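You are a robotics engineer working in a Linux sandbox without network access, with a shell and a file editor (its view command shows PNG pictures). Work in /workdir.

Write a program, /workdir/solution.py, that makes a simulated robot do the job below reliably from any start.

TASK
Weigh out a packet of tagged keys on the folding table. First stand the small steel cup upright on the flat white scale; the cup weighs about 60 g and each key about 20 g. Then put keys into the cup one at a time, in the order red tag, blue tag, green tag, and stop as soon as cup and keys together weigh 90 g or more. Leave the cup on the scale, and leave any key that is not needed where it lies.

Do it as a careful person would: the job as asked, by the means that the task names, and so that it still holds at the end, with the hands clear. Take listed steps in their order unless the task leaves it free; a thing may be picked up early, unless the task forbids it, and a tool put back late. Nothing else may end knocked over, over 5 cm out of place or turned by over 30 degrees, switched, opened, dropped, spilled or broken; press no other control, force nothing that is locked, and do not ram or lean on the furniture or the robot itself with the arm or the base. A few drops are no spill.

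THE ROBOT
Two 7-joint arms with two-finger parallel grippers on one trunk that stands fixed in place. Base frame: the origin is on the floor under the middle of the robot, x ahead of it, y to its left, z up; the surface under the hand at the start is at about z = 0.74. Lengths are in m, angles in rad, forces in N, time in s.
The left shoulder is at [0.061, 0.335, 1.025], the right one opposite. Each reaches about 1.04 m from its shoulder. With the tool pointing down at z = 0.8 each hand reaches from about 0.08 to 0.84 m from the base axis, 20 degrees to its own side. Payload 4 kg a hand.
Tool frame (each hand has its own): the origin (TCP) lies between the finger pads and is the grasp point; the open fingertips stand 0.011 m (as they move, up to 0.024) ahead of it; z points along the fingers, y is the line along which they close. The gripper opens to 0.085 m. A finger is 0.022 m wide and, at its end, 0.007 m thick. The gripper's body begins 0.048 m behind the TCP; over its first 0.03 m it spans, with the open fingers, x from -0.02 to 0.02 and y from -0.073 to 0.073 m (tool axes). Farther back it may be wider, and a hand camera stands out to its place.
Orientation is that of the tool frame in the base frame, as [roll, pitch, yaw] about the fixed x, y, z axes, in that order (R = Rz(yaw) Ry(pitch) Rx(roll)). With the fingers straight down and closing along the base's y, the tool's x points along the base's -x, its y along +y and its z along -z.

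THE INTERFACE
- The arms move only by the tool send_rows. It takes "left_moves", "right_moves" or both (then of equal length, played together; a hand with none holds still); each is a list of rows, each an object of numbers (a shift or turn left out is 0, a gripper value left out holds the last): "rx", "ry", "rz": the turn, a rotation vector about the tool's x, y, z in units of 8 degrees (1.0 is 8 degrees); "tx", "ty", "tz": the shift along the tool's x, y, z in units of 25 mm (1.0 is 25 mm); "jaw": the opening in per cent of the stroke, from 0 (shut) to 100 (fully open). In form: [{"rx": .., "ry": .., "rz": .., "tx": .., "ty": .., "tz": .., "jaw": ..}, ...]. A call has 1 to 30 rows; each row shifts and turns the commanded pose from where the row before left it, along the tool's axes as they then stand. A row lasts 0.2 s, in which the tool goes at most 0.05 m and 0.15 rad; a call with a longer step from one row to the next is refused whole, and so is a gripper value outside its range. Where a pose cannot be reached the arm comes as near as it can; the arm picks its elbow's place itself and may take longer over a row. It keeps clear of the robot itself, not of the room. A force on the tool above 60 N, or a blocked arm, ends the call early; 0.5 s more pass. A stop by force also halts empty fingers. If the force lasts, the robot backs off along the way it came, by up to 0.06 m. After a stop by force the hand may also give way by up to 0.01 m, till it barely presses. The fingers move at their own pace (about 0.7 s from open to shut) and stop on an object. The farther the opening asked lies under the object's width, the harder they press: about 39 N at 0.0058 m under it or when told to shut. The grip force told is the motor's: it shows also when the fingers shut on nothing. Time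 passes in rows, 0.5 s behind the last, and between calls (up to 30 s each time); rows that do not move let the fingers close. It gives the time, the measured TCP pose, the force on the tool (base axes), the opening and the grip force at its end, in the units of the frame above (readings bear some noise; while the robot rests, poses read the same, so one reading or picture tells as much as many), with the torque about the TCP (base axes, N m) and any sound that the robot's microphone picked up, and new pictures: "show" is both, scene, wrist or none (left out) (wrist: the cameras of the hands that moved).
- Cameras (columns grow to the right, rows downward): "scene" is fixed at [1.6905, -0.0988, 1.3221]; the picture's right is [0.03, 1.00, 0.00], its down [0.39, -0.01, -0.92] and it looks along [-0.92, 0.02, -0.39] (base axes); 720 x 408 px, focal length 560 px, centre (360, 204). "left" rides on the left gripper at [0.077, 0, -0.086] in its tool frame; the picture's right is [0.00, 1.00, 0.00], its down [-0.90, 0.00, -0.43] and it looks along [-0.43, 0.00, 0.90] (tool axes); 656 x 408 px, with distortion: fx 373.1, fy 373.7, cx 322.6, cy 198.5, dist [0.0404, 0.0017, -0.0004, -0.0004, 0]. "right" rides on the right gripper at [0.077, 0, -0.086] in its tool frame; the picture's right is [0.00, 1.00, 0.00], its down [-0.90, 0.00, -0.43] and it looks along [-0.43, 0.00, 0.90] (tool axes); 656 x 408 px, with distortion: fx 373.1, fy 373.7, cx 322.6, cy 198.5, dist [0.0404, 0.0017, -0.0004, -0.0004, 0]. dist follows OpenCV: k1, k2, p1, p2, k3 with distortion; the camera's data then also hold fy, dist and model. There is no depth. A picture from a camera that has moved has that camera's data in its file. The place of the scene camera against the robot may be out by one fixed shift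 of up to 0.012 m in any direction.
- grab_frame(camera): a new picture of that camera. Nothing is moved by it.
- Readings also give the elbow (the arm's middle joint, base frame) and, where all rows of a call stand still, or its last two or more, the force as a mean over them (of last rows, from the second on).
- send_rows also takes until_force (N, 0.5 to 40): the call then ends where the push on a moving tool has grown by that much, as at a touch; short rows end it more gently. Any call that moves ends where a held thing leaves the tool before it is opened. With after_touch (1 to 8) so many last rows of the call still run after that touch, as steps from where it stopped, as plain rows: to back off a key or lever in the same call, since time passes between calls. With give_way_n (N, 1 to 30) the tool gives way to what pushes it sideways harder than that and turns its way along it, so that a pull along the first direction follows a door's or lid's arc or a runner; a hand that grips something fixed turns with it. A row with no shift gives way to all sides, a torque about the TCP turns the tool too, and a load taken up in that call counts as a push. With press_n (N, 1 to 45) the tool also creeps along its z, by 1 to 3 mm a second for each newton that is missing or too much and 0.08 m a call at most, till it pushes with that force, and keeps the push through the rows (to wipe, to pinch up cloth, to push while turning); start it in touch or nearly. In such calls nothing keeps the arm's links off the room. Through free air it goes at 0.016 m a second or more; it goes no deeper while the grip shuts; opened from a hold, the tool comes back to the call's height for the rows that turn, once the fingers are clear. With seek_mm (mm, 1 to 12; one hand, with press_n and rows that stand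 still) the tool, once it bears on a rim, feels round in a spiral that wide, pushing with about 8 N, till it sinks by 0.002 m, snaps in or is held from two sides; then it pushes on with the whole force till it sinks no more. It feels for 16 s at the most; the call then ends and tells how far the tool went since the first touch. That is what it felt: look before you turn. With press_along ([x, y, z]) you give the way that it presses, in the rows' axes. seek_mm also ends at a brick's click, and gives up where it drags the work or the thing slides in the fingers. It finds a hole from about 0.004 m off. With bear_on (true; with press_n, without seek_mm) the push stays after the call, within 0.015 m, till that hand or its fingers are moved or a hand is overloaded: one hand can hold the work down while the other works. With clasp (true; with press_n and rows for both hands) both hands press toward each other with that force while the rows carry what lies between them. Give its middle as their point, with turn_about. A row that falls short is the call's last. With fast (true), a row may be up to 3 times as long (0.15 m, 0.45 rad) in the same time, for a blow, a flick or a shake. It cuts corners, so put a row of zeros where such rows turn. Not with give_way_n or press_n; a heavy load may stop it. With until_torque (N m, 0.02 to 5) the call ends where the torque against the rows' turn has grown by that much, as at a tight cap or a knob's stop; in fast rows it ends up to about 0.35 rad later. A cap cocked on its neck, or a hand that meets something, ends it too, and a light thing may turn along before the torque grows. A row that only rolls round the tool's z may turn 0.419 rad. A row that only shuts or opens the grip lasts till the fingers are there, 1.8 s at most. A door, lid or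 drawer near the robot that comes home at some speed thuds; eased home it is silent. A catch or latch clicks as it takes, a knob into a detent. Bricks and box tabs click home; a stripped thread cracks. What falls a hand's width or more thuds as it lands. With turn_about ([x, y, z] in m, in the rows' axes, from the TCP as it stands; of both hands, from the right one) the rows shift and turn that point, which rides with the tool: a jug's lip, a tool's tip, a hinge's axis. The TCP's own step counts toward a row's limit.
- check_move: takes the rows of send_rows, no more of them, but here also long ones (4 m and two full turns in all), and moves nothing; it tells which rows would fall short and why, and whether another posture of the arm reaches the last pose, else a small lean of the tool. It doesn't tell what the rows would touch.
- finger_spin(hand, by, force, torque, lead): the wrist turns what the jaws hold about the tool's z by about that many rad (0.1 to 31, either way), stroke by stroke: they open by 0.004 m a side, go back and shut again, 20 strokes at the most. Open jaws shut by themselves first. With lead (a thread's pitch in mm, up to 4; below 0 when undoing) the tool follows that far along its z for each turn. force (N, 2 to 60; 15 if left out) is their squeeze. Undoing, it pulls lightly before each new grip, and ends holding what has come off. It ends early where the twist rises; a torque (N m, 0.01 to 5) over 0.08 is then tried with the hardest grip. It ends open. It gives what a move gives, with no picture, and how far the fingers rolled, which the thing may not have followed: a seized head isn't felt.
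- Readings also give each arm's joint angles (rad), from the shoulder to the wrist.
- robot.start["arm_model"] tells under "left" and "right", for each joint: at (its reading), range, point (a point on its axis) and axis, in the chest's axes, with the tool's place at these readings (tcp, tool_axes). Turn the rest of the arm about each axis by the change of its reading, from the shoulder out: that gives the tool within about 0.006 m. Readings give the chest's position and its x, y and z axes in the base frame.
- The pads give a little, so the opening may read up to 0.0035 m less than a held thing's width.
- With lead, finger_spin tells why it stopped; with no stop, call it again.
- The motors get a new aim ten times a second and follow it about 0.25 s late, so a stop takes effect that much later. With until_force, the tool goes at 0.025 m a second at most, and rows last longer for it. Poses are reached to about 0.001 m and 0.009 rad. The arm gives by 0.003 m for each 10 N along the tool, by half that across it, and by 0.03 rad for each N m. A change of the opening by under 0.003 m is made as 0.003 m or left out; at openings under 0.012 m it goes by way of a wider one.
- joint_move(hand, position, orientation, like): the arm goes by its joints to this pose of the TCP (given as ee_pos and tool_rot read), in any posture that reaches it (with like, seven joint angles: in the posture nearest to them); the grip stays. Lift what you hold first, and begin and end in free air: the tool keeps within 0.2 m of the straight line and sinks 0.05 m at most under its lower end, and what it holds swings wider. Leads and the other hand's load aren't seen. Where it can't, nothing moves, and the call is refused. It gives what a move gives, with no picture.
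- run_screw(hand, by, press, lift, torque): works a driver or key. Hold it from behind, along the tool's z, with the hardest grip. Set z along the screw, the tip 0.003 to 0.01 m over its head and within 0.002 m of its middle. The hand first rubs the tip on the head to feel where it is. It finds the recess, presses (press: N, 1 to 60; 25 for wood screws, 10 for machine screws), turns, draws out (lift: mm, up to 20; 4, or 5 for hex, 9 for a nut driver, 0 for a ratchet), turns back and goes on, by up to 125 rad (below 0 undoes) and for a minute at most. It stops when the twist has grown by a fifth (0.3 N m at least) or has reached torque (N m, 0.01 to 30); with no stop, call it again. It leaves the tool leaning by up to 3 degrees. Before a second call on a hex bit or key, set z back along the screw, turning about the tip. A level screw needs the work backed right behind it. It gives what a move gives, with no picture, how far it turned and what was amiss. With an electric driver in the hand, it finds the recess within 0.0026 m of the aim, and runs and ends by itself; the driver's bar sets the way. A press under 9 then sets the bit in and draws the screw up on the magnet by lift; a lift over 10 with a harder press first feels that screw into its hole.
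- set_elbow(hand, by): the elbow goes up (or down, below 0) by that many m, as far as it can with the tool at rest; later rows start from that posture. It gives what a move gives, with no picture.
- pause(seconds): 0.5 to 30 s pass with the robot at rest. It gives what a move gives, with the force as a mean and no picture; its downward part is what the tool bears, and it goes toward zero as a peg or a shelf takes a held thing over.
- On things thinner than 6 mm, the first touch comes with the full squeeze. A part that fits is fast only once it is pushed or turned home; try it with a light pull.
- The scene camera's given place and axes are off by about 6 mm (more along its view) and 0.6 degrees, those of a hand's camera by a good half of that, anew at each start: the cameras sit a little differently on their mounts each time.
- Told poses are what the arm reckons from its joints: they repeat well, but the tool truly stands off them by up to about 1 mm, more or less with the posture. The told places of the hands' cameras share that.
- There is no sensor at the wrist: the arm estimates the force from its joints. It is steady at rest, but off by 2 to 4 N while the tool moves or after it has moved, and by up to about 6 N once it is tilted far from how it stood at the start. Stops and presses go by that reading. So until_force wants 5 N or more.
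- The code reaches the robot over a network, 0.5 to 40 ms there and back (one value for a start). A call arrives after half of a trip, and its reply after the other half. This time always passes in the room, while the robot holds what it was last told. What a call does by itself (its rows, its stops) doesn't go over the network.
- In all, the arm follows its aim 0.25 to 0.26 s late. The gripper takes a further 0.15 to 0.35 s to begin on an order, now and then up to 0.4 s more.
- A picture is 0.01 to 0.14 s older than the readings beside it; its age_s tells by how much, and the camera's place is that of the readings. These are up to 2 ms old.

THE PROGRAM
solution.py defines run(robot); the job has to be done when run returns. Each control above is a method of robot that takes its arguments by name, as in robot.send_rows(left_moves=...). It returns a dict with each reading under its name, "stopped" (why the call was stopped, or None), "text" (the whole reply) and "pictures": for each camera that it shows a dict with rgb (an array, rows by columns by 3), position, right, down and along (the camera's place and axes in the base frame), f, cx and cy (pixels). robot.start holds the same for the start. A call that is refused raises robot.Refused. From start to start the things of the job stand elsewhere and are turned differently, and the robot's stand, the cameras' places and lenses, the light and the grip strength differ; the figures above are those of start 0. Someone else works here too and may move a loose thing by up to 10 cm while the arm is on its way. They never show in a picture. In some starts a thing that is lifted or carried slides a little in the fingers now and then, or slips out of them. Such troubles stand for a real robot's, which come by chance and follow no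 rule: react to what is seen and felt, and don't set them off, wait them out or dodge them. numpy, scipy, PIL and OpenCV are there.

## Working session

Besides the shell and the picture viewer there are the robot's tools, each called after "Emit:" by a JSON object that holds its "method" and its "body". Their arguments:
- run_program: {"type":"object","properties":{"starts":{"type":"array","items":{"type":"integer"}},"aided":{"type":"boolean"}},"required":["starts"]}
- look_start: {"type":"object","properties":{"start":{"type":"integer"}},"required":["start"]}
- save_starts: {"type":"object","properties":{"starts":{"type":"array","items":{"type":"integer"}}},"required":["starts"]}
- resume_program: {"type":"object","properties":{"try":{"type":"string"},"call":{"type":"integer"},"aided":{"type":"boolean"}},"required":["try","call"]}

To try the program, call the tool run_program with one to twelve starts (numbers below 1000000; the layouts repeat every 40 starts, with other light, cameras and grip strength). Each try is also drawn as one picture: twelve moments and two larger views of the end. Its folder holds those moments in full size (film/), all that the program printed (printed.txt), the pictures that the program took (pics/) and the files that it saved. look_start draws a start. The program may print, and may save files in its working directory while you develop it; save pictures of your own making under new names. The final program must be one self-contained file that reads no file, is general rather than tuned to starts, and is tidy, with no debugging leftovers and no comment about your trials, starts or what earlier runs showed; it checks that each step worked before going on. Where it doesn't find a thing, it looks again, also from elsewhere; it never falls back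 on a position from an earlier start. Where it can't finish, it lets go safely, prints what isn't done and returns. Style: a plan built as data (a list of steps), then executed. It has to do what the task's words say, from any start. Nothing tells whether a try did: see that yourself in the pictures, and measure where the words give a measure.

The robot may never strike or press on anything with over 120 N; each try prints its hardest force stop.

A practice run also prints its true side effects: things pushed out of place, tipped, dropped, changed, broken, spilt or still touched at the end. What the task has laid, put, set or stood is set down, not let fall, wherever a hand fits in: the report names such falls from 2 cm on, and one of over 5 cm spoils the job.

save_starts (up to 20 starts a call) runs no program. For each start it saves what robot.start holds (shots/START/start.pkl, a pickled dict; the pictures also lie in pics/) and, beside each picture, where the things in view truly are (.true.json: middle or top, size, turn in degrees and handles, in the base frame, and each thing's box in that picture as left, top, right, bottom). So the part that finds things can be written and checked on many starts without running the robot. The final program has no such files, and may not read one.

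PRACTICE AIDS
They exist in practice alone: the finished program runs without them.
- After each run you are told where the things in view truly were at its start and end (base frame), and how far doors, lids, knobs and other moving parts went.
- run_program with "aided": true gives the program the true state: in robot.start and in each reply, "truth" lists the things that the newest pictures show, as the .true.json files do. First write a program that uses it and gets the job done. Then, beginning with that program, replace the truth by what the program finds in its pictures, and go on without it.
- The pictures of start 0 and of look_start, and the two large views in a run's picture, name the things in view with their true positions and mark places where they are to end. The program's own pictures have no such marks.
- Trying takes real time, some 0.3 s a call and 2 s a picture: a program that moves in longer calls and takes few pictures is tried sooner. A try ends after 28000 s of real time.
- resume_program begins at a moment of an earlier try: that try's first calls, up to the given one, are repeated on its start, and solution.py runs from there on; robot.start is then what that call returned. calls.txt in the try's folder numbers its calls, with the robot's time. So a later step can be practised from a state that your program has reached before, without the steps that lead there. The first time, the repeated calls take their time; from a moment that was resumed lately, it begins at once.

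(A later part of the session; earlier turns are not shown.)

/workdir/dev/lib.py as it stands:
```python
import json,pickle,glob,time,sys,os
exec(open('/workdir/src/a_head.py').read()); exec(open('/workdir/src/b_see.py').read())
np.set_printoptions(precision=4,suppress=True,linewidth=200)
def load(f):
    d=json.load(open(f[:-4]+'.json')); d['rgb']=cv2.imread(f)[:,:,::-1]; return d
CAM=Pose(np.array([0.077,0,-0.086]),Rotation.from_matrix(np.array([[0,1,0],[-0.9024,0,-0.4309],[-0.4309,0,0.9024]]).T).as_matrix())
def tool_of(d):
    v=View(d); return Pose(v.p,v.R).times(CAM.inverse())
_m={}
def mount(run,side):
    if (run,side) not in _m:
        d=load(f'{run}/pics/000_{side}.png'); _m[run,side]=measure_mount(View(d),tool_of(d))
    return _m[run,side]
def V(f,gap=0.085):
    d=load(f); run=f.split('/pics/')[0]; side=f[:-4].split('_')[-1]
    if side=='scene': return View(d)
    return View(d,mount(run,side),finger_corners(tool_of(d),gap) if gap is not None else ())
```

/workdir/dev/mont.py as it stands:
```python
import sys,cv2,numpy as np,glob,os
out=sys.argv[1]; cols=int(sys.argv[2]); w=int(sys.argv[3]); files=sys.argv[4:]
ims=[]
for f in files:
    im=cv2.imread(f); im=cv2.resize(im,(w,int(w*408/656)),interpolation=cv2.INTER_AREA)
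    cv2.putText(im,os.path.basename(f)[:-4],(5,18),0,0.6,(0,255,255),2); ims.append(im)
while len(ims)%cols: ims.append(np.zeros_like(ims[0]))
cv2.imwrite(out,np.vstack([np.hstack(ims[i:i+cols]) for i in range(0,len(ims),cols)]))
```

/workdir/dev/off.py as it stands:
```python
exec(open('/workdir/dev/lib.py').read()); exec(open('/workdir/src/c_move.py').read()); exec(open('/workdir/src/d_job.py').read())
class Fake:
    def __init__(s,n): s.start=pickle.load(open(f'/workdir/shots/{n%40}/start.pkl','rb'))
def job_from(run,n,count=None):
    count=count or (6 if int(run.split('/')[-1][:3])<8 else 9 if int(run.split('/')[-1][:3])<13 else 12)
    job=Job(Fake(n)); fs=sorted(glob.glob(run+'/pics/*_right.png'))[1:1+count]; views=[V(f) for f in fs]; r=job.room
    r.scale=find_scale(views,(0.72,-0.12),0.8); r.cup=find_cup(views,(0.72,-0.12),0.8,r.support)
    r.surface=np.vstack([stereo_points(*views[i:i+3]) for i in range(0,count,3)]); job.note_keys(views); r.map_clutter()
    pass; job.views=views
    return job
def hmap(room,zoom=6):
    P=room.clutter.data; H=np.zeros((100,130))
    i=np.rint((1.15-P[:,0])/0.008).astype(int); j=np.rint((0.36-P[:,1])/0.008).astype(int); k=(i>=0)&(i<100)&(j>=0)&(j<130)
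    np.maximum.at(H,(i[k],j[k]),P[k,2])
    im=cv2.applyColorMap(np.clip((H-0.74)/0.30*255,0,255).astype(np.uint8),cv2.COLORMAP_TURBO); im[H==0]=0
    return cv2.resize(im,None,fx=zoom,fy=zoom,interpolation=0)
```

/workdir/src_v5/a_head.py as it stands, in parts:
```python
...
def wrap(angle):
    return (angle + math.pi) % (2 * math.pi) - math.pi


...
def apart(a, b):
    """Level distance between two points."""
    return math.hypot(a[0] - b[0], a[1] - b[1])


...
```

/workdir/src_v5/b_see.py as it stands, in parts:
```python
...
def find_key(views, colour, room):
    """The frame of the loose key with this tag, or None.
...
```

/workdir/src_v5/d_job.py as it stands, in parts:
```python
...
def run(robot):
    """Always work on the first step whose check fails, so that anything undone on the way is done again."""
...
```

View /workdir/view/m1.png

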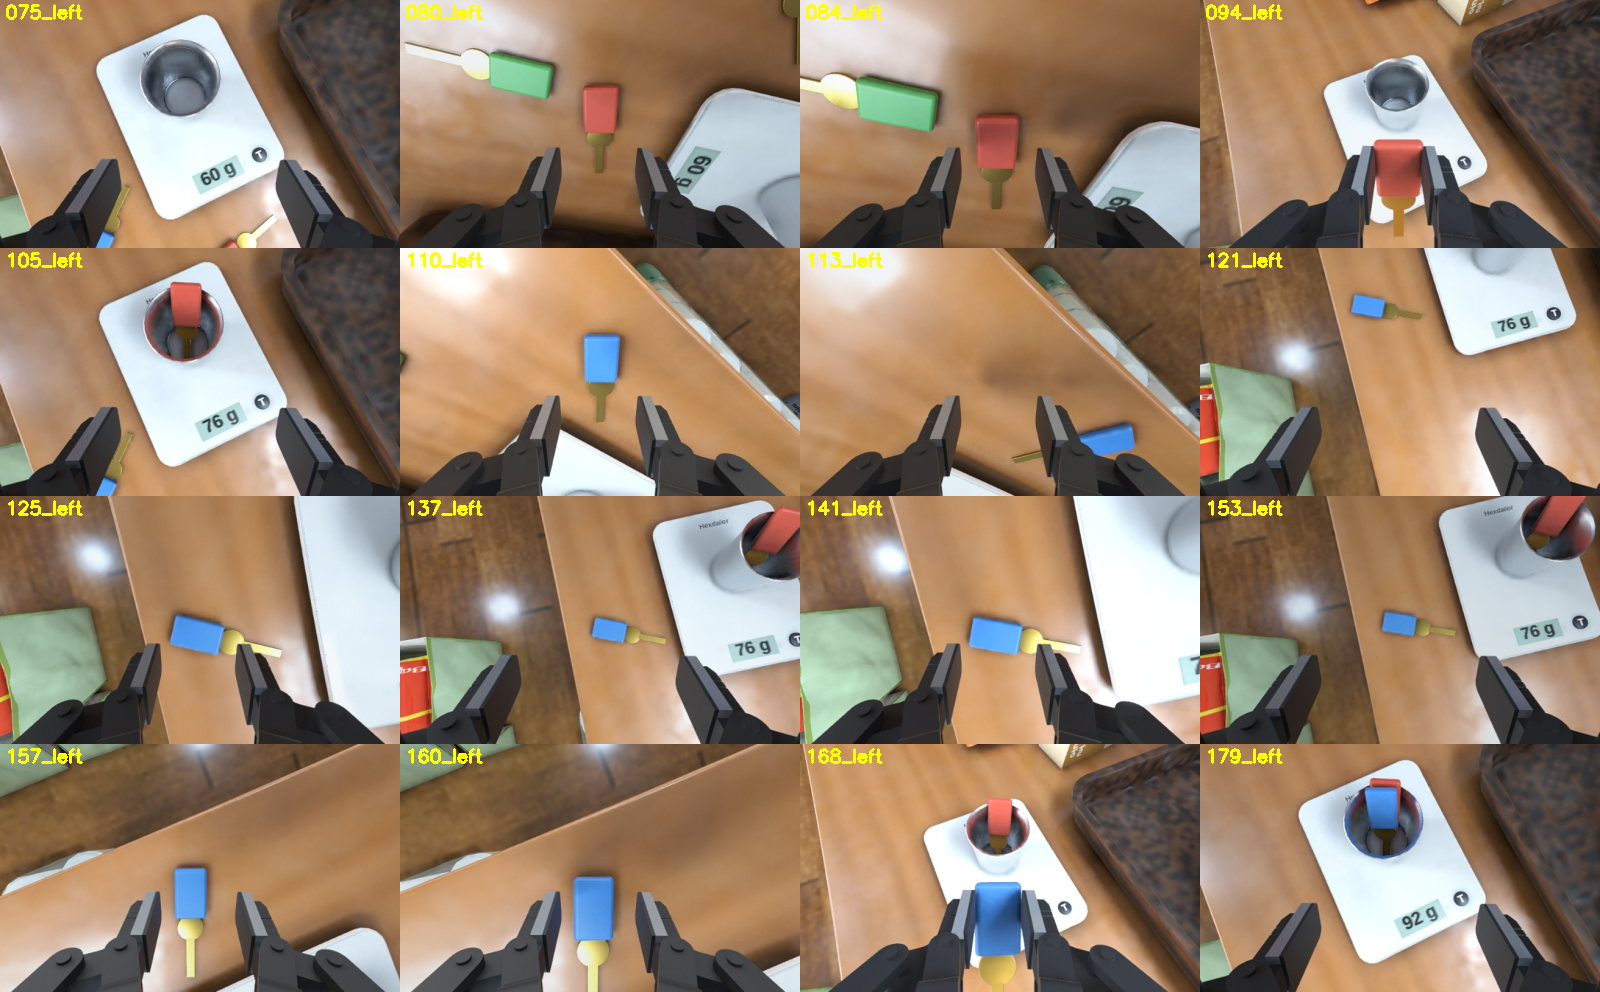

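Emit:
{"method": "run_program", "body": {"starts": [212,213,214,215,216,217,218,219,220,221,222,223]}}

```text
start 212: the program ran to its end; ended at 219 s after 127 calls; force stops 0; side effects: none; picture: runs/020_start212/film.png
truly, at the start (base frame, m): steel cup middle [0.85, -0.3, 0.787], turned -90.0 degrees; packing scale pan top [0.888, -0.07, 0.758], turned -90.0 degrees; house key with tag middle [0.7, -0.15, 0.744], turned 43.0 degrees; house key with tag middle [0.721, 0.108, 0.744], turned 63.0 degrees; white kettle lid middle [0.653, -0.371, 0.963], turned to -0.0 degrees (shut 0.0, open 82.0); white kettle middle [0.627, -0.361, 0.862], turned 160.0 degrees; white kettle switch middle [0.638, -0.262, 0.786], turned to 0.0 degrees (shut 0.0, open 14.0); kettle base middle [0.657, -0.371, 0.759], turned 160.0 degrees; wicker tray middle [0.72, -0.365, 0.767], turned -90.0 degrees; house key with tag middle [0.594, -0.02, 0.744], turned -90.0 degrees; kettle base cord middle [0.748, -0.499, 0.824]; kettle base plug middle [0.8, -0.538, 0.93], turned 180.0 degrees
truly, at the end (base frame, m): steel cup middle [0.889, -0.069, 0.797], turned -25.0 degrees; packing scale pan top [0.888, -0.07, 0.758], turned -90.0 degrees; house key with tag middle [0.894, -0.07, 0.806], turned -115.0 degrees; house key with tag middle [0.888, -0.067, 0.809], turned -114.0 degrees; white kettle lid middle [0.653, -0.371, 0.963], turned to -0.0 degrees (shut 0.0, open 82.0); white kettle middle [0.627, -0.361, 0.862], turned 160.0 degrees; white kettle switch middle [0.638, -0.262, 0.786], turned to 0.0 degrees (shut 0.0, open 14.0)
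truly, parts that move: white kettle lid turns from 0 (shut) to 82 (open) degrees: -0 at the start, -0 to -0 on the way, -0 at the end; white kettle switch turns from 0 (shut) to 14 (open) degrees: 0 at the start, 0 to 0 on the way, 0 at the end; packing scale tare button slides from 0 (shut) to 2 (open) mm: -0 at the start, -0 to -0 on the way, -0 at the end
The cup with 0 keys weighs 60 g.
Setback in 'put the red key in the cup, if it is needed': it is no longer where it was
The cup with 1 keys weighs 76 g.
The cup with 2 keys weighs 92 g.

start 213: the program ran to its end; ended at 177 s after 107 calls; force stops 0; side effects: none; picture: runs/020_start213/film.png
truly, at the start (base frame, m): steel cup middle [0.75, -0.3, 0.787], turned -90.0 degrees; packing scale pan top [0.788, -0.07, 0.758], turned -90.0 degrees; house key with tag middle [0.614, -0.09, 0.744], turned -90.0 degrees; house key with tag middle [0.701, 0.114, 0.744], turned -79.0 degrees; white kettle lid middle [0.553, -0.371, 0.963], turned to -0.0 degrees (shut 0.0, open 82.0); white kettle middle [0.527, -0.361, 0.862], turned 160.0 degrees; kettle base plug middle [0.7, -0.538, 0.93], turned 180.0 degrees; kettle base cord middle [0.648, -0.499, 0.824]; white kettle switch middle [0.538, -0.262, 0.786], turned to 0.0 degrees (shut 0.0, open 14.0); kettle base middle [0.557, -0.371, 0.759], turned 160.0 degrees; wicker tray middle [0.62, -0.365, 0.767], turned -90.0 degrees; house key with tag middle [0.494, -0.02, 0.744], turned -90.0 degrees
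truly, at the end (base frame, m): steel cup middle [0.789, -0.069, 0.797], turned -80.0 degrees; packing scale pan top [0.788, -0.07, 0.758], turned -90.0 degrees; house key with tag middle [0.794, -0.072, 0.806], turned -118.0 degrees; house key with tag middle [0.788, -0.069, 0.808], turned -118.0 degrees; white kettle lid middle [0.553, -0.371, 0.963], turned to -0.0 degrees (shut 0.0, open 82.0); white kettle middle [0.527, -0.361, 0.862], turned 160.0 degrees; white kettle switch middle [0.538, -0.262, 0.786], turned to 0.0 degrees (shut 0.0, open 14.0); kettle base middle [0.557, -0.371, 0.759], turned 160.0 degrees; kettle base plug middle [0.7, -0.538, 0.93], turned 180.0 degrees; kettle base cord middle [0.648, -0.499, 0.824]; wicker tray middle [0.62, -0.365, 0.767], turned -90.0 degrees
truly, parts that move: white kettle lid turns from 0 (shut) to 82 (open) degrees: -0 at the start, -0 to -0 on the way, -0 at the end; white kettle switch turns from 0 (shut) to 14 (open) degrees: 0 at the start, 0 to 0 on the way, 0 at the end; packing scale tare button slides from 0 (shut) to 2 (open) mm: -0 at the start, -0 to -0 on the way, -0 at the end
The cup with 0 keys weighs 60 g.
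The cup with 1 keys weighs 76 g.
The cup with 2 keys weighs 92 g.

start 214: the program ran to its end; ended at 182 s after 106 calls; force stops 0; side effects: none; picture: runs/020_start214/film.png
truly, at the start (base frame, m): steel cup middle [0.75, -0.3, 0.787], turned -90.0 degrees; packing scale pan top [0.788, -0.07, 0.758], turned -90.0 degrees; house key with tag middle [0.6, -0.141, 0.744], turned -20.0 degrees; house key with tag middle [0.626, 0.117, 0.744], turned 121.0 degrees; white kettle lid middle [0.553, -0.37, 0.963], turned to -0.0 degrees (shut 0.0, open 82.0); white kettle middle [0.527, -0.36, 0.862], turned 160.0 degrees; white kettle switch middle [0.538, -0.261, 0.786], turned to 0.0 degrees (shut 0.0, open 14.0); kettle base middle [0.557, -0.371, 0.759], turned 160.0 degrees; kettle base plug middle [0.7, -0.538, 0.93], turned -180.0 degrees; kettle base cord middle [0.648, -0.498, 0.824]; wicker tray middle [0.62, -0.365, 0.767], turned -90.0 degrees; house key with tag middle [0.494, -0.02, 0.744], turned -90.0 degrees
truly, at the end (base frame, m): steel cup middle [0.784, -0.073, 0.797], turned -30.0 degrees; packing scale pan top [0.788, -0.07, 0.758], turned -90.0 degrees; house key with tag middle [0.789, -0.075, 0.806], turned -120.0 degrees; house key with tag middle [0.783, -0.071, 0.809], turned -119.0 degrees; white kettle lid middle [0.553, -0.37, 0.963], turned to -0.0 degrees (shut 0.0, open 82.0); white kettle middle [0.527, -0.36, 0.862], turned 160.0 degrees; white kettle switch middle [0.538, -0.261, 0.786], turned to 0.0 degrees (shut 0.0, open 14.0); kettle base middle [0.557, -0.371, 0.759], turned 160.0 degrees; kettle base plug middle [0.7, -0.538, 0.93], turned -180.0 degrees; wicker tray middle [0.62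, -0.365, 0.767], turned -90.0 degrees
truly, parts that move: white kettle lid turns from 0 (shut) to 82 (open) degrees: -0 at the start, -0 to -0 on the way, -0 at the end; white kettle switch turns from 0 (shut) to 14 (open) degrees: 0 at the start, 0 to 0 on the way, 0 at the end; packing scale tare button slides from 0 (shut) to 2 (open) mm: -0 at the start, -0 to -0 on the way, -0 at the end
The cup with 0 keys weighs 60 g.
The cup with 1 keys weighs 76 g.
The cup with 2 keys weighs 92 g.

start 215: the program ran to its end; ended at 183 s after 106 calls; force stops 0; side effects: none; picture: runs/020_start215/film.png
truly, at the start (base frame, m): steel cup middle [0.8, -0.3, 0.787], turned -90.0 degrees; packing scale pan top [0.838, -0.07, 0.758], turned -90.0 degrees; house key with tag middle [0.656, -0.082, 0.744], turned -19.0 degrees; house key with tag middle [0.703, 0.084, 0.744], turned -126.0 degrees; white kettle lid middle [0.603, -0.37, 0.963], turned to -0.0 degrees (shut 0.0, open 82.0); white kettle middle [0.577, -0.36, 0.862], turned 160.0 degrees; white kettle switch middle [0.588, -0.261, 0.786], turned to 0.0 degrees (shut 0.0, open 14.0); kettle base middle [0.607, -0.371, 0.759], turned 160.0 degrees; kettle base plug middle [0.75, -0.538, 0.93], turned -180.0 degrees; wicker tray middle [0.67, -0.365, 0.767], turned -90.0 degrees; kettle base cord middle [0.698, -0.498, 0.824]; packing scale tare button middle [0.734, -0.125, 0.759], slid to -0.0 (shut 0.0, open 0.002)
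truly, at the end (base frame, m): steel cup middle [0.84, -0.07, 0.797], turned -23.0 degrees; packing scale pan top [0.838, -0.07, 0.758], turned -90.0 degrees; house key with tag middle [0.843, -0.073, 0.806], turned -113.0 degrees; house key with tag middle [0.836, -0.073, 0.809], turned -127.0 degrees; white kettle lid middle [0.603, -0.37, 0.963], turned to -0.0 degrees (shut 0.0, open 82.0); white kettle middle [0.577, -0.36, 0.862], turned 160.0 degrees; white kettle switch middle [0.588, -0.261, 0.786], turned to 0.0 degrees (shut 0.0, open 14.0); kettle base middle [0.607, -0.371, 0.759], turned 160.0 degrees
truly, parts that move: white kettle lid turns from 0 (shut) to 82 (open) degrees: -0 at the start, -0 to -0 on the way, -0 at the end; white kettle switch turns from 0 (shut) to 14 (open) degrees: 0 at the start, 0 to 0 on the way, 0 at the end; packing scale tare button slides from 0 (shut) to 2 (open) mm: -0 at the start, -0 to -0 on the way, -0 at the end
The cup with 0 keys weighs 60 g.
The cup with 1 keys weighs 76 g.
The cup with 2 keys weighs 92 g.

start 216: the program ran to its end; ended at 174 s after 107 calls; force stops 0; side effects: none; picture: runs/020_start216/film.png
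truly, at the start (base frame, m): steel cup middle [0.8, -0.25, 0.787], turned -90.0 degrees; packing scale pan top [0.838, -0.02, 0.758], turned -90.0 degrees; house key with tag middle [0.6, -0.081, 0.744], turned -49.0 degrees; house key with tag middle [0.68, 0.155, 0.744], turned -61.0 degrees; white kettle lid middle [0.603, -0.321, 0.963], turned to -0.0 degrees (shut 0.0, open 82.0); white kettle middle [0.577, -0.311, 0.862], turned 160.0 degrees; white kettle switch middle [0.588, -0.212, 0.786], turned to 0.0 degrees (shut 0.0, open 14.0); kettle base middle [0.607, -0.321, 0.759], turned 160.0 degrees; house key with tag middle [0.544, 0.03, 0.744], turned -90.0 degrees; wicker tray middle [0.67, -0.315, 0.767], turned -90.0 degrees; kettle base plug middle [0.75, -0.488, 0.93], turned 180.0 degrees; kettle base cord middle [0.698, -0.449, 0.824]; packing scale tare button middle [0.734, -0.075, 0.759], slid to -0.0 (shut 0.0, open 0.002)
truly, at the end (base frame, m): steel cup middle [0.838, -0.022, 0.797], turned -38.0 degrees; packing scale pan top [0.838, -0.02, 0.758], turned -90.0 degrees; house key with tag middle [0.846, -0.022, 0.807], turned -105.0 degrees; house key with tag middle [0.836, -0.024, 0.808], turned -105.0 degrees; white kettle lid middle [0.603, -0.321, 0.963], turned to -0.0 degrees (shut 0.0, open 82.0); white kettle middle [0.577, -0.311, 0.862], turned 160.0 degrees; white kettle switch middle [0.588, -0.212, 0.786], turned to 0.0 degrees (shut 0.0, open 14.0); kettle base middle [0.607, -0.321, 0.759], turned 160.0 degrees
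truly, parts that move: white kettle lid turns from 0 (shut) to 82 (open) degrees: -0 at the start, -0 to -0 on the way, -0 at the end; white kettle switch turns from 0 (shut) to 14 (open) degrees: 0 at the start, 0 to 0 on the way, 0 at the end; packing scale tare button slides from 0 (shut) to 2 (open) mm: -0 at the start, -0 to -0 on the way, -0 at the end
The cup with 0 keys weighs 60 g.
The cup with 1 keys weighs 76 g.
The cup with 2 keys weighs 92 g.

start 217: the program ran to its end; ended at 170 s after 107 calls; force stops 0; side effects: none; picture: runs/020_start217/film.png
truly, at the start (base frame, m): steel cup middle [0.8, -0.3, 0.787], turned -90.0 degrees; packing scale pan top [0.838, -0.07, 0.758], turned -90.0 degrees; house key with tag middle [0.613, -0.148, 0.744], turned -81.0 degrees; house key with tag middle [0.625, 0.072, 0.744], turned -125.0 degrees; white kettle lid middle [0.603, -0.37, 0.963], turned to -0.0 degrees (shut 0.0, open 82.0); white kettle middle [0.577, -0.36, 0.862], turned 160.0 degrees; house key with tag middle [0.544, -0.02, 0.744], turned -90.0 degrees; white kettle switch middle [0.588, -0.261, 0.786], turned to 0.0 degrees (shut 0.0, open 14.0); kettle base plug middle [0.75, -0.538, 0.93], turned -180.0 degrees; kettle base middle [0.607, -0.371, 0.759], turned 160.0 degrees; kettle base cord middle [0.698, -0.498, 0.824]; wicker tray middle [0.67, -0.365, 0.767], turned -90.0 degrees
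truly, at the end (base frame, m): steel cup middle [0.837, -0.069, 0.797], turned -20.0 degrees; packing scale pan top [0.838, -0.07, 0.758], turned -90.0 degrees; house key with tag middle [0.842, -0.071, 0.806], turned -75.0 degrees; house key with tag middle [0.836, -0.075, 0.809], turned -88.0 degrees; white kettle lid middle [0.603, -0.37, 0.963], turned to -0.0 degrees (shut 0.0, open 82.0); white kettle middle [0.577, -0.36, 0.862], turned 160.0 degrees; white kettle switch middle [0.588, -0.261, 0.786], turned to 0.0 degrees (shut 0.0, open 14.0); kettle base middle [0.607, -0.371, 0.759], turned 160.0 degrees
truly, parts that move: white kettle lid turns from 0 (shut) to 82 (open) degrees: -0 at the start, -0 to -0 on the way, -0 at the end; white kettle switch turns from 0 (shut) to 14 (open) degrees: 0 at the start, 0 to 0 on the way, 0 at the end; packing scale tare button slides from 0 (shut) to 2 (open) mm: -0 at the start, -0 to -0 on the way, -0 at the end
The cup with 0 keys weighs 60 g.
The cup with 1 keys weighs 76 g.
The cup with 2 keys weighs 92 g.

start 218: the program ran to its end; ended at 186 s after 109 calls; force stops 0; side effects: none; picture: runs/020_start218/film.png
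truly, at the start (base frame, m): steel cup middle [0.85, -0.3, 0.787], turned -90.0 degrees; packing scale pan top [0.888, -0.07, 0.758], turned -90.0 degrees; house key with tag middle [0.635, -0.114, 0.744], turned -149.0 degrees; house key with tag middle [0.669, 0.106, 0.744], turned -63.0 degrees; white kettle lid middle [0.653, -0.371, 0.963], turned to -0.0 degrees (shut 0.0, open 82.0); white kettle middle [0.627, -0.361, 0.862], turned 160.0 degrees; white kettle switch middle [0.638, -0.262, 0.786], turned to 0.0 degrees (shut 0.0, open 14.0); kettle base middle [0.657, -0.371, 0.759], turned 160.0 degrees; house key with tag middle [0.594, -0.02, 0.744], turned -90.0 degrees; wicker tray middle [0.72, -0.365, 0.767], turned -90.0 degrees; kettle base cord middle [0.748, -0.499, 0.824]; kettle base plug middle [0.8, -0.538, 0.93], turned 180.0 degrees
truly, at the end (base frame, m): steel cup middle [0.886, -0.068, 0.797], turned -22.0 degrees; packing scale pan top [0.888, -0.07, 0.758], turned -90.0 degrees; house key with tag middle [0.891, -0.071, 0.806], turned -115.0 degrees; house key with tag middle [0.885, -0.068, 0.809], turned -115.0 degrees; white kettle lid middle [0.653, -0.371, 0.963], turned to -0.0 degrees (shut 0.0, open 82.0); white kettle middle [0.627, -0.361, 0.862], turned 160.0 degrees; white kettle switch middle [0.638, -0.262, 0.786], turned to 0.0 degrees (shut 0.0, open 14.0)
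truly, parts that move: white kettle lid turns from 0 (shut) to 82 (open) degrees: -0 at the start, -0 to -0 on the way, -0 at the end; white kettle switch turns from 0 (shut) to 14 (open) degrees: 0 at the start, 0 to 0 on the way, 0 at the end; packing scale tare button slides from 0 (shut) to 2 (open) mm: -0 at the start, -0 to -0 on the way, -0 at the end
The cup with 0 keys weighs 60 g.
The cup with 1 keys weighs 76 g.
The cup with 2 keys weighs 92 g.

start 219: the program ran to its end; ended at 186 s after 108 calls; force stops 0; side effects: none; picture: runs/020_start219/film.png
truly, at the start (base frame, m): steel cup middle [0.75, -0.3, 0.787], turned -90.0 degrees; packing scale pan top [0.788, -0.07, 0.758], turned -90.0 degrees; house key with tag middle [0.614, -0.09, 0.744], turned -90.0 degrees; house key with tag middle [0.674, 0.125, 0.744], turned -24.0 degrees; white kettle lid middle [0.553, -0.371, 0.963], turned to -0.0 degrees (shut 0.0, open 82.0); white kettle middle [0.527, -0.361, 0.862], turned 160.0 degrees; white kettle switch middle [0.538, -0.262, 0.786], turned to 0.0 degrees (shut 0.0, open 14.0); kettle base middle [0.557, -0.371, 0.759], turned 160.0 degrees; wicker tray middle [0.62, -0.365, 0.767], turned -90.0 degrees; kettle base plug middle [0.7, -0.538, 0.93], turned 180.0 degrees; kettle base cord middle [0.648, -0.499, 0.824]; packing scale tare button middle [0.684, -0.125, 0.759], slid to -0.0 (shut 0.0, open 0.002); house key with tag middle [0.494, -0.02, 0.744], turned -90.0 degrees
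truly, at the end (base frame, m): steel cup middle [0.783, -0.066, 0.797], turned -31.0 degrees; packing scale pan top [0.788, -0.07, 0.758], turned -90.0 degrees; house key with tag middle [0.787, -0.069, 0.806], turned -121.0 degrees; house key with tag middle [0.783, -0.062, 0.809], turned -119.0 degrees; white kettle lid middle [0.553, -0.371, 0.963], turned to -0.0 degrees (shut 0.0, open 82.0); white kettle middle [0.527, -0.361, 0.862], turned 160.0 degrees; white kettle switch middle [0.538, -0.262, 0.786], turned to 0.0 degrees (shut 0.0, open 14.0); kettle base middle [0.557, -0.371, 0.759], turned 160.0 degrees; kettle base plug middle [0.7, -0.538, 0.93], turned 180.0 degrees; kettle base cord middle [0.648, -0.499, 0.824]; wicker tray middle [0.62, -0.365, 0.767], turned -90.0 degrees
truly, parts that move: white kettle lid turns from 0 (shut) to 82 (open) degrees: -0 at the start, -0 to -0 on the way, -0 at the end; white kettle switch turns from 0 (shut) to 14 (open) degrees: 0 at the start, 0 to 0 on the way, 0 at the end; packing scale tare button slides from 0 (shut) to 2 (open) mm: -0 at the start, -0 to -0 on the way, -0 at the end
The cup with 0 keys weighs 60 g.
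The cup with 1 keys weighs 76 g.
The cup with 2 keys weighs 92 g.

start 220: the program ran to its end; ended at 215 s after 125 calls; force stops 0; side effects: none; picture: runs/020_start220/film.png
truly, at the start (base frame, m): steel cup middle [0.8, -0.25, 0.787], turned -90.0 degrees; packing scale pan top [0.838, -0.02, 0.758], turned -90.0 degrees; house key with tag middle [0.611, -0.054, 0.744], turned -27.0 degrees; house key with tag middle [0.631, 0.175, 0.744], turned 32.0 degrees; white kettle lid middle [0.603, -0.321, 0.963], turned to -0.0 degrees (shut 0.0, open 82.0); white kettle middle [0.577, -0.311, 0.862], turned 160.0 degrees; white kettle switch middle [0.588, -0.212, 0.786], turned to 0.0 degrees (shut 0.0, open 14.0); kettle base middle [0.607, -0.321, 0.759], turned 160.0 degrees; wicker tray middle [0.67, -0.315, 0.767], turned -90.0 degrees; kettle base cord middle [0.698, -0.449, 0.824]; kettle base plug middle [0.75, -0.488, 0.93], turned 180.0 degrees; house key with tag middle [0.544, 0.03, 0.744], turned -90.0 degrees; packing scale tare button middle [0.734, -0.075, 0.759], slid to -0.0 (shut 0.0, open 0.002)
truly, at the end (base frame, m): steel cup middle [0.835, -0.022, 0.797], turned -64.0 degrees; packing scale pan top [0.838, -0.02, 0.758], turned -90.0 degrees; house key with tag middle [0.839, -0.024, 0.806], turned -116.0 degrees; house key with tag middle [0.833, -0.021, 0.809], turned -116.0 degrees; white kettle lid middle [0.603, -0.321, 0.963], turned to -0.0 degrees (shut 0.0, open 82.0); white kettle middle [0.577, -0.311, 0.862], turned 160.0 degrees; white kettle switch middle [0.588, -0.212, 0.786], turned to 0.0 degrees (shut 0.0, open 14.0); kettle base middle [0.607, -0.321, 0.759], turned 160.0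 degrees
truly, parts that move: white kettle lid turns from 0 (shut) to 82 (open) degrees: -0 at the start, -0 to -0 on the way, -0 at the end; white kettle switch turns from 0 (shut) to 14 (open) degrees: 0 at the start, 0 to 0 on the way, 0 at the end; packing scale tare button slides from 0 (shut) to 2 (open) mm: -0 at the start, -0 to -0 on the way, -0 at the end
The cup with 0 keys weighs 60 g.
Setback in 'put the red key in the cup, if it is needed': it is no longer where it was
The cup with 1 keys weighs 76 g.
The cup with 2 keys weighs 92 g.

start 221: the program ran to its end; ended at 210 s after 119 calls; force stops 0; side effects: none; picture: runs/020_start221/film.png
truly, at the start (base frame, m): steel cup middle [0.8, -0.3, 0.787], turned -90.0 degrees; packing scale pan top [0.838, -0.07, 0.758], turned -90.0 degrees; house key with tag middle [0.577, -0.102, 0.744], turned -115.0 degrees; house key with tag middle [0.636, 0.125, 0.744], turned 123.0 degrees; white kettle lid middle [0.603, -0.371, 0.963], turned to -0.0 degrees (shut 0.0, open 82.0); white kettle middle [0.577, -0.361, 0.862], turned 160.0 degrees; white kettle switch middle [0.588, -0.262, 0.786], turned to 0.0 degrees (shut 0.0, open 14.0); kettle base middle [0.607, -0.371, 0.759], turned 160.0 degrees; house key with tag middle [0.544, -0.02, 0.744], turned -90.0 degrees; wicker tray middle [0.67, -0.365, 0.767], turned -90.0 degrees; kettle base cord middle [0.698, -0.499, 0.824]; kettle base plug middle [0.75, -0.538, 0.93], turned 180.0 degrees; packing scale tare button middle [0.734, -0.125, 0.759], slid to -0.0 (shut 0.0, open 0.002)
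truly, at the end (base frame, m): steel cup middle [0.84, -0.068, 0.797], turned -21.0 degrees; packing scale pan top [0.838, -0.07, 0.758], turned -90.0 degrees; house key with tag middle [0.843, -0.071, 0.806], turned -111.0 degrees; house key with tag middle [0.835, -0.072, 0.809], turned -130.0 degrees; white kettle lid middle [0.603, -0.371, 0.963], turned to -0.0 degrees (shut 0.0, open 82.0); white kettle middle [0.577, -0.361, 0.862], turned 160.0 degrees; white kettle switch middle [0.588, -0.262, 0.786], turned to 0.0 degrees (shut 0.0, open 14.0); kettle base middle [0.607, -0.371, 0.759], turned 160.0 degrees
truly, parts that move: white kettle lid turns from 0 (shut) to 82 (open) degrees: -0 at the start, -0 to -0 on the way, -0 at the end; white kettle switch turns from 0 (shut) to 14 (open) degrees: 0 at the start, 0 to 0 on the way, 0 at the end; packing scale tare button slides from 0 (shut) to 2 (open) mm: -0 at the start, -0 to -0 on the way, -0 at the end
The cup with 0 keys weighs 60 g.
The cup with 1 keys weighs 76 g.
Setback in 'put the blue key in the cup, if it is needed': it is no longer where it was
The cup with 2 keys weighs 92 g.

start 222: the program ran to its end; ended at 211 s after 120 calls; force stops 0; side effects: none; picture: runs/020_start222/film.png
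truly, at the start (base frame, m): steel cup middle [0.8, -0.25, 0.787], turned -90.0 degrees; packing scale pan top [0.838, -0.02, 0.758], turned -90.0 degrees; house key with tag middle [0.585, -0.067, 0.744], turned -23.0 degrees; house key with tag middle [0.722, 0.169, 0.744], turned 148.0 degrees; white kettle lid middle [0.603, -0.32, 0.963], turned to -0.0 degrees (shut 0.0, open 82.0); white kettle middle [0.577, -0.31, 0.862], turned 160.0 degrees; white kettle switch middle [0.588, -0.211, 0.786], turned to 0.0 degrees (shut 0.0, open 14.0); kettle base plug middle [0.75, -0.488, 0.93], turned -180.0 degrees; kettle base middle [0.607, -0.321, 0.759], turned 160.0 degrees; house key with tag middle [0.544, 0.03, 0.744], turned -90.0 degrees; kettle base cord middle [0.698, -0.448, 0.824]; wicker tray middle [0.67, -0.315, 0.767], turned -90.0 degrees
truly, at the end (base frame, m): steel cup middle [0.838, -0.023, 0.797], turned -18.0 degrees; packing scale pan top [0.838, -0.02, 0.758], turned -90.0 degrees; house key with tag middle [0.843, -0.024, 0.806], turned -110.0 degrees; house key with tag middle [0.836, -0.023, 0.808], turned -110.0 degrees; white kettle lid middle [0.603, -0.32, 0.963], turned to -0.0 degrees (shut 0.0, open 82.0); white kettle middle [0.577, -0.31, 0.862], turned 160.0 degrees; white kettle switch middle [0.588, -0.211, 0.786], turned to 0.0 degrees (shut 0.0, open 14.0); kettle base middle [0.607, -0.321, 0.759], turned 160.0 degrees
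truly, parts that move: white kettle lid turns from 0 (shut) to 82 (open) degrees: -0 at the start, -0 to -0 on the way, -0 at the end; white kettle switch turns from 0 (shut) to 14 (open) degrees: 0 at the start, 0 to 0 on the way, 0 at the end; packing scale tare button slides from 0 (shut) to 2 (open) mm: -0 at the start, -0 to -0 on the way, -0 at the end
The cup with 0 keys weighs 60 g.
Setback in 'put the red key in the cup, if it is needed': it is no longer where it was
The cup with 1 keys weighs 76 g.
The cup with 2 keys weighs 92 g.

start 223: the program ran to its end; ended at 180 s after 107 calls; force stops 0; side effects: none; picture: runs/020_start223/film.png
truly, at the start (base frame, m): steel cup middle [0.85, -0.35, 0.787], turned -90.0 degrees; packing scale pan top [0.888, -0.12, 0.758], turned -90.0 degrees; house key with tag middle [0.711, -0.187, 0.744], turned -11.0 degrees; house key with tag middle [0.742, 0.068, 0.744], turned -159.0 degrees; white kettle lid middle [0.653, -0.421, 0.963], turned to -0.0 degrees (shut 0.0, open 82.0); white kettle middle [0.627, -0.411, 0.862], turned 160.0 degrees; white kettle switch middle [0.638, -0.312, 0.786], turned to 0.0 degrees (shut 0.0, open 14.0); kettle base middle [0.657, -0.421, 0.759], turned 160.0 degrees; wicker tray middle [0.72, -0.415, 0.767], turned -90.0 degrees; house key with tag middle [0.594, -0.07, 0.744], turned -90.0 degrees
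truly, at the end (base frame, m): steel cup middle [0.892, -0.123, 0.797], turned -26.0 degrees; packing scale pan top [0.888, -0.12, 0.758], turned -90.0 degrees; house key with tag middle [0.896, -0.125, 0.806], turned -84.0 degrees; house key with tag middle [0.89, -0.128, 0.808], turned -93.0 degrees; white kettle lid middle [0.653, -0.421, 0.963], turned to -0.0 degrees (shut 0.0, open 82.0); white kettle middle [0.627, -0.411, 0.862], turned 160.0 degrees; white kettle switch middle [0.638, -0.312, 0.786], turned to 0.0 degrees (shut 0.0, open 14.0)
truly, parts that move: white kettle lid turns from 0 (shut) to 82 (open) degrees: -0 at the start, -0 to -0 on the way, -0 at the end; white kettle switch turns from 0 (shut) to 14 (open) degrees: 0 at the start, 0 to 0 on the way, 0 at the end; packing scale tare button slides from 0 (shut) to 2 (open) mm: -0 at the start, -0 to -0 on the way, -0 at the end
The cup with 0 keys weighs 60 g.
The cup with 1 keys weighs 76 g.
The cup with 2 keys weighs 92 g.
```

```bash
cd /workdir && python3 dev/mont.py view/m1.png 6 270 $(for n in $(seq 212 223); do ls runs/020_start$n/pics/*.png | tail -1; done); cat > dev/t33.py <<'EOF'
exec(open('/workdir/dev/off.py').read())
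# green key: first and last sighting
from multiprocessing import Pool
def one(run):
    n=int(run.split('start')[-1]); job=job_from(run,n); r=job.room; g0=r.keys['green']; fs=sorted(glob.glob(run+'/pics/*_[lr]*.png'))
    for f in fs[:13:-1]:
        k=find_key([V(f,None)],'green',r)
        if k is not None: return f"{n} last seen {os.path.basename(f)[:3]}/{os.path.basename(fs[-1])[:3]} moved {1000*apart(k.p,g0.p):.0f}mm turned {math.degrees(wrap(k.yaw-g0.yaw)):.0f}"
    return f"{n} not seen again"
if __name__=='__main__':
    cv2.setNumThreads(1)
    with Pool(2) as p: print('; '.join(p.map(one,sys.argv[1:])))
EOF
timeout 550 python3 dev/t33.py runs/019_start* runs/020_start*
```

```text
200 last seen 084/179 moved 2mm turned -1; 201 last seen 123/143 moved 1mm turned 0; 202 last seen 145/192 moved 5mm turned -2; 203 not seen again; 204 last seen 110/130 moved 3mm turned 5; 205 last seen 080/131 moved 4mm turned 2; 206 last seen 080/127 moved 1mm turned -1; 207 last seen 139/165 moved 2mm turned -2; 208 not seen again; 209 not seen again; 210 last seen 080/126 moved 4mm turned -2; 211 last seen 111/157 moved 1mm turned -4; 212 last seen 125/148 moved 5mm turned -8; 213 not seen again; 214 last seen 076/127 moved 4mm turned -2; 215 last seen 104/127 moved 1mm turned -1; 216 last seen 105/127 moved 5mm turned -0; 217 last seen 108/127 moved 2mm turned 1; 218 not seen again; 219 not seen again; 220 last seen 124/147 moved 5mm turned 82; 221 last seen 123/142 moved 2mm turned 1; 222 last seen 087/142 moved 4mm turned 1; 223 last seen 105/127 moved 3mm turned -2
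```

View /workdir/view/m1.png

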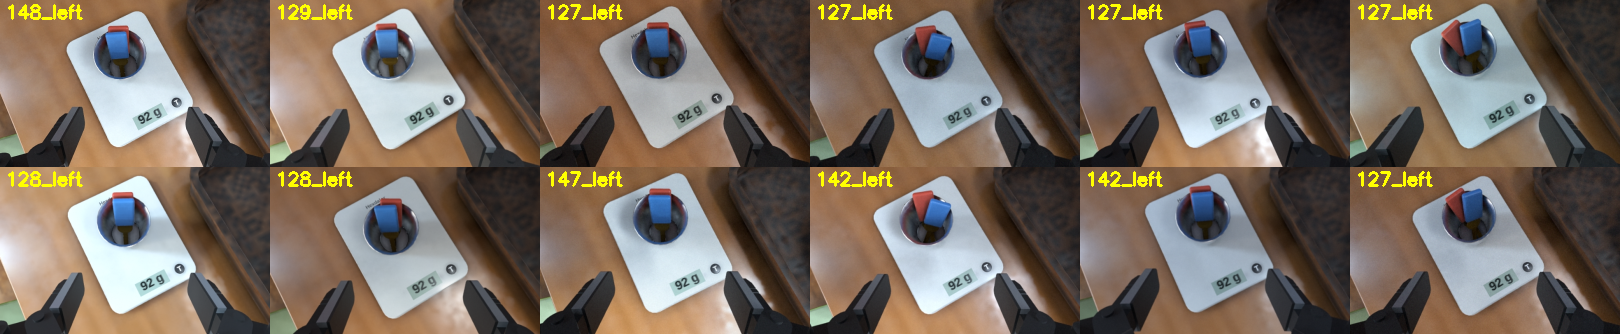

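```bash
cd /workdir && python3 dev/mont.py view/m1.png 3 440 runs/020_start220/pics/009_right.png $(ls runs/020_start220/pics/*.png | tail -5)
```

```text
(no output)
```

View /workdir/view/m1.png

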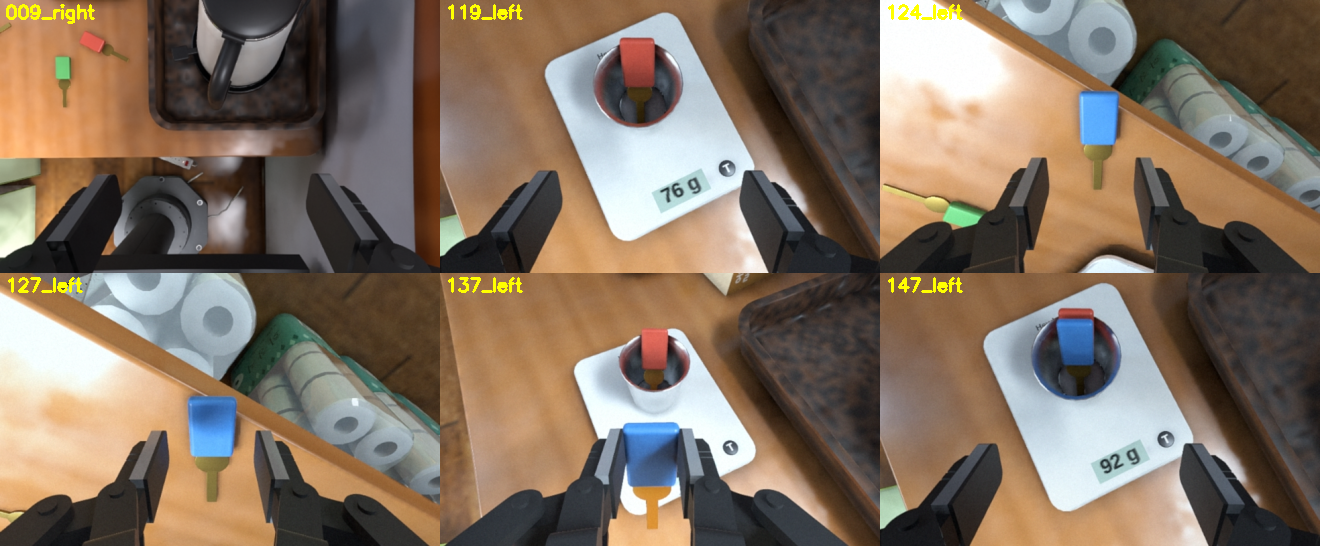

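```bash
cd /workdir && cat > dev/t34.py <<'EOF'
exec(open('/workdir/dev/off.py').read())
run='runs/020_start220'; job=job_from(run,220); r=job.room; print(r.keys['green'].p, math.degrees(r.keys['green'].yaw))
for g in (None,0.044):
    k=find_key([V(run+'/pics/124_left.png',g)],'green',r); print(g, k and (k.p, np.degrees(Rotation.from_matrix(k.R).as_euler('xyz')).round()))
EOF
python3 dev/t34.py
```

```text
[0.5686 0.0276 0.74  ] 179.63626282641516
None (array([0.566, 0.032, 0.74 ]), array([  0.,   0., -98.]))
0.044 None
```

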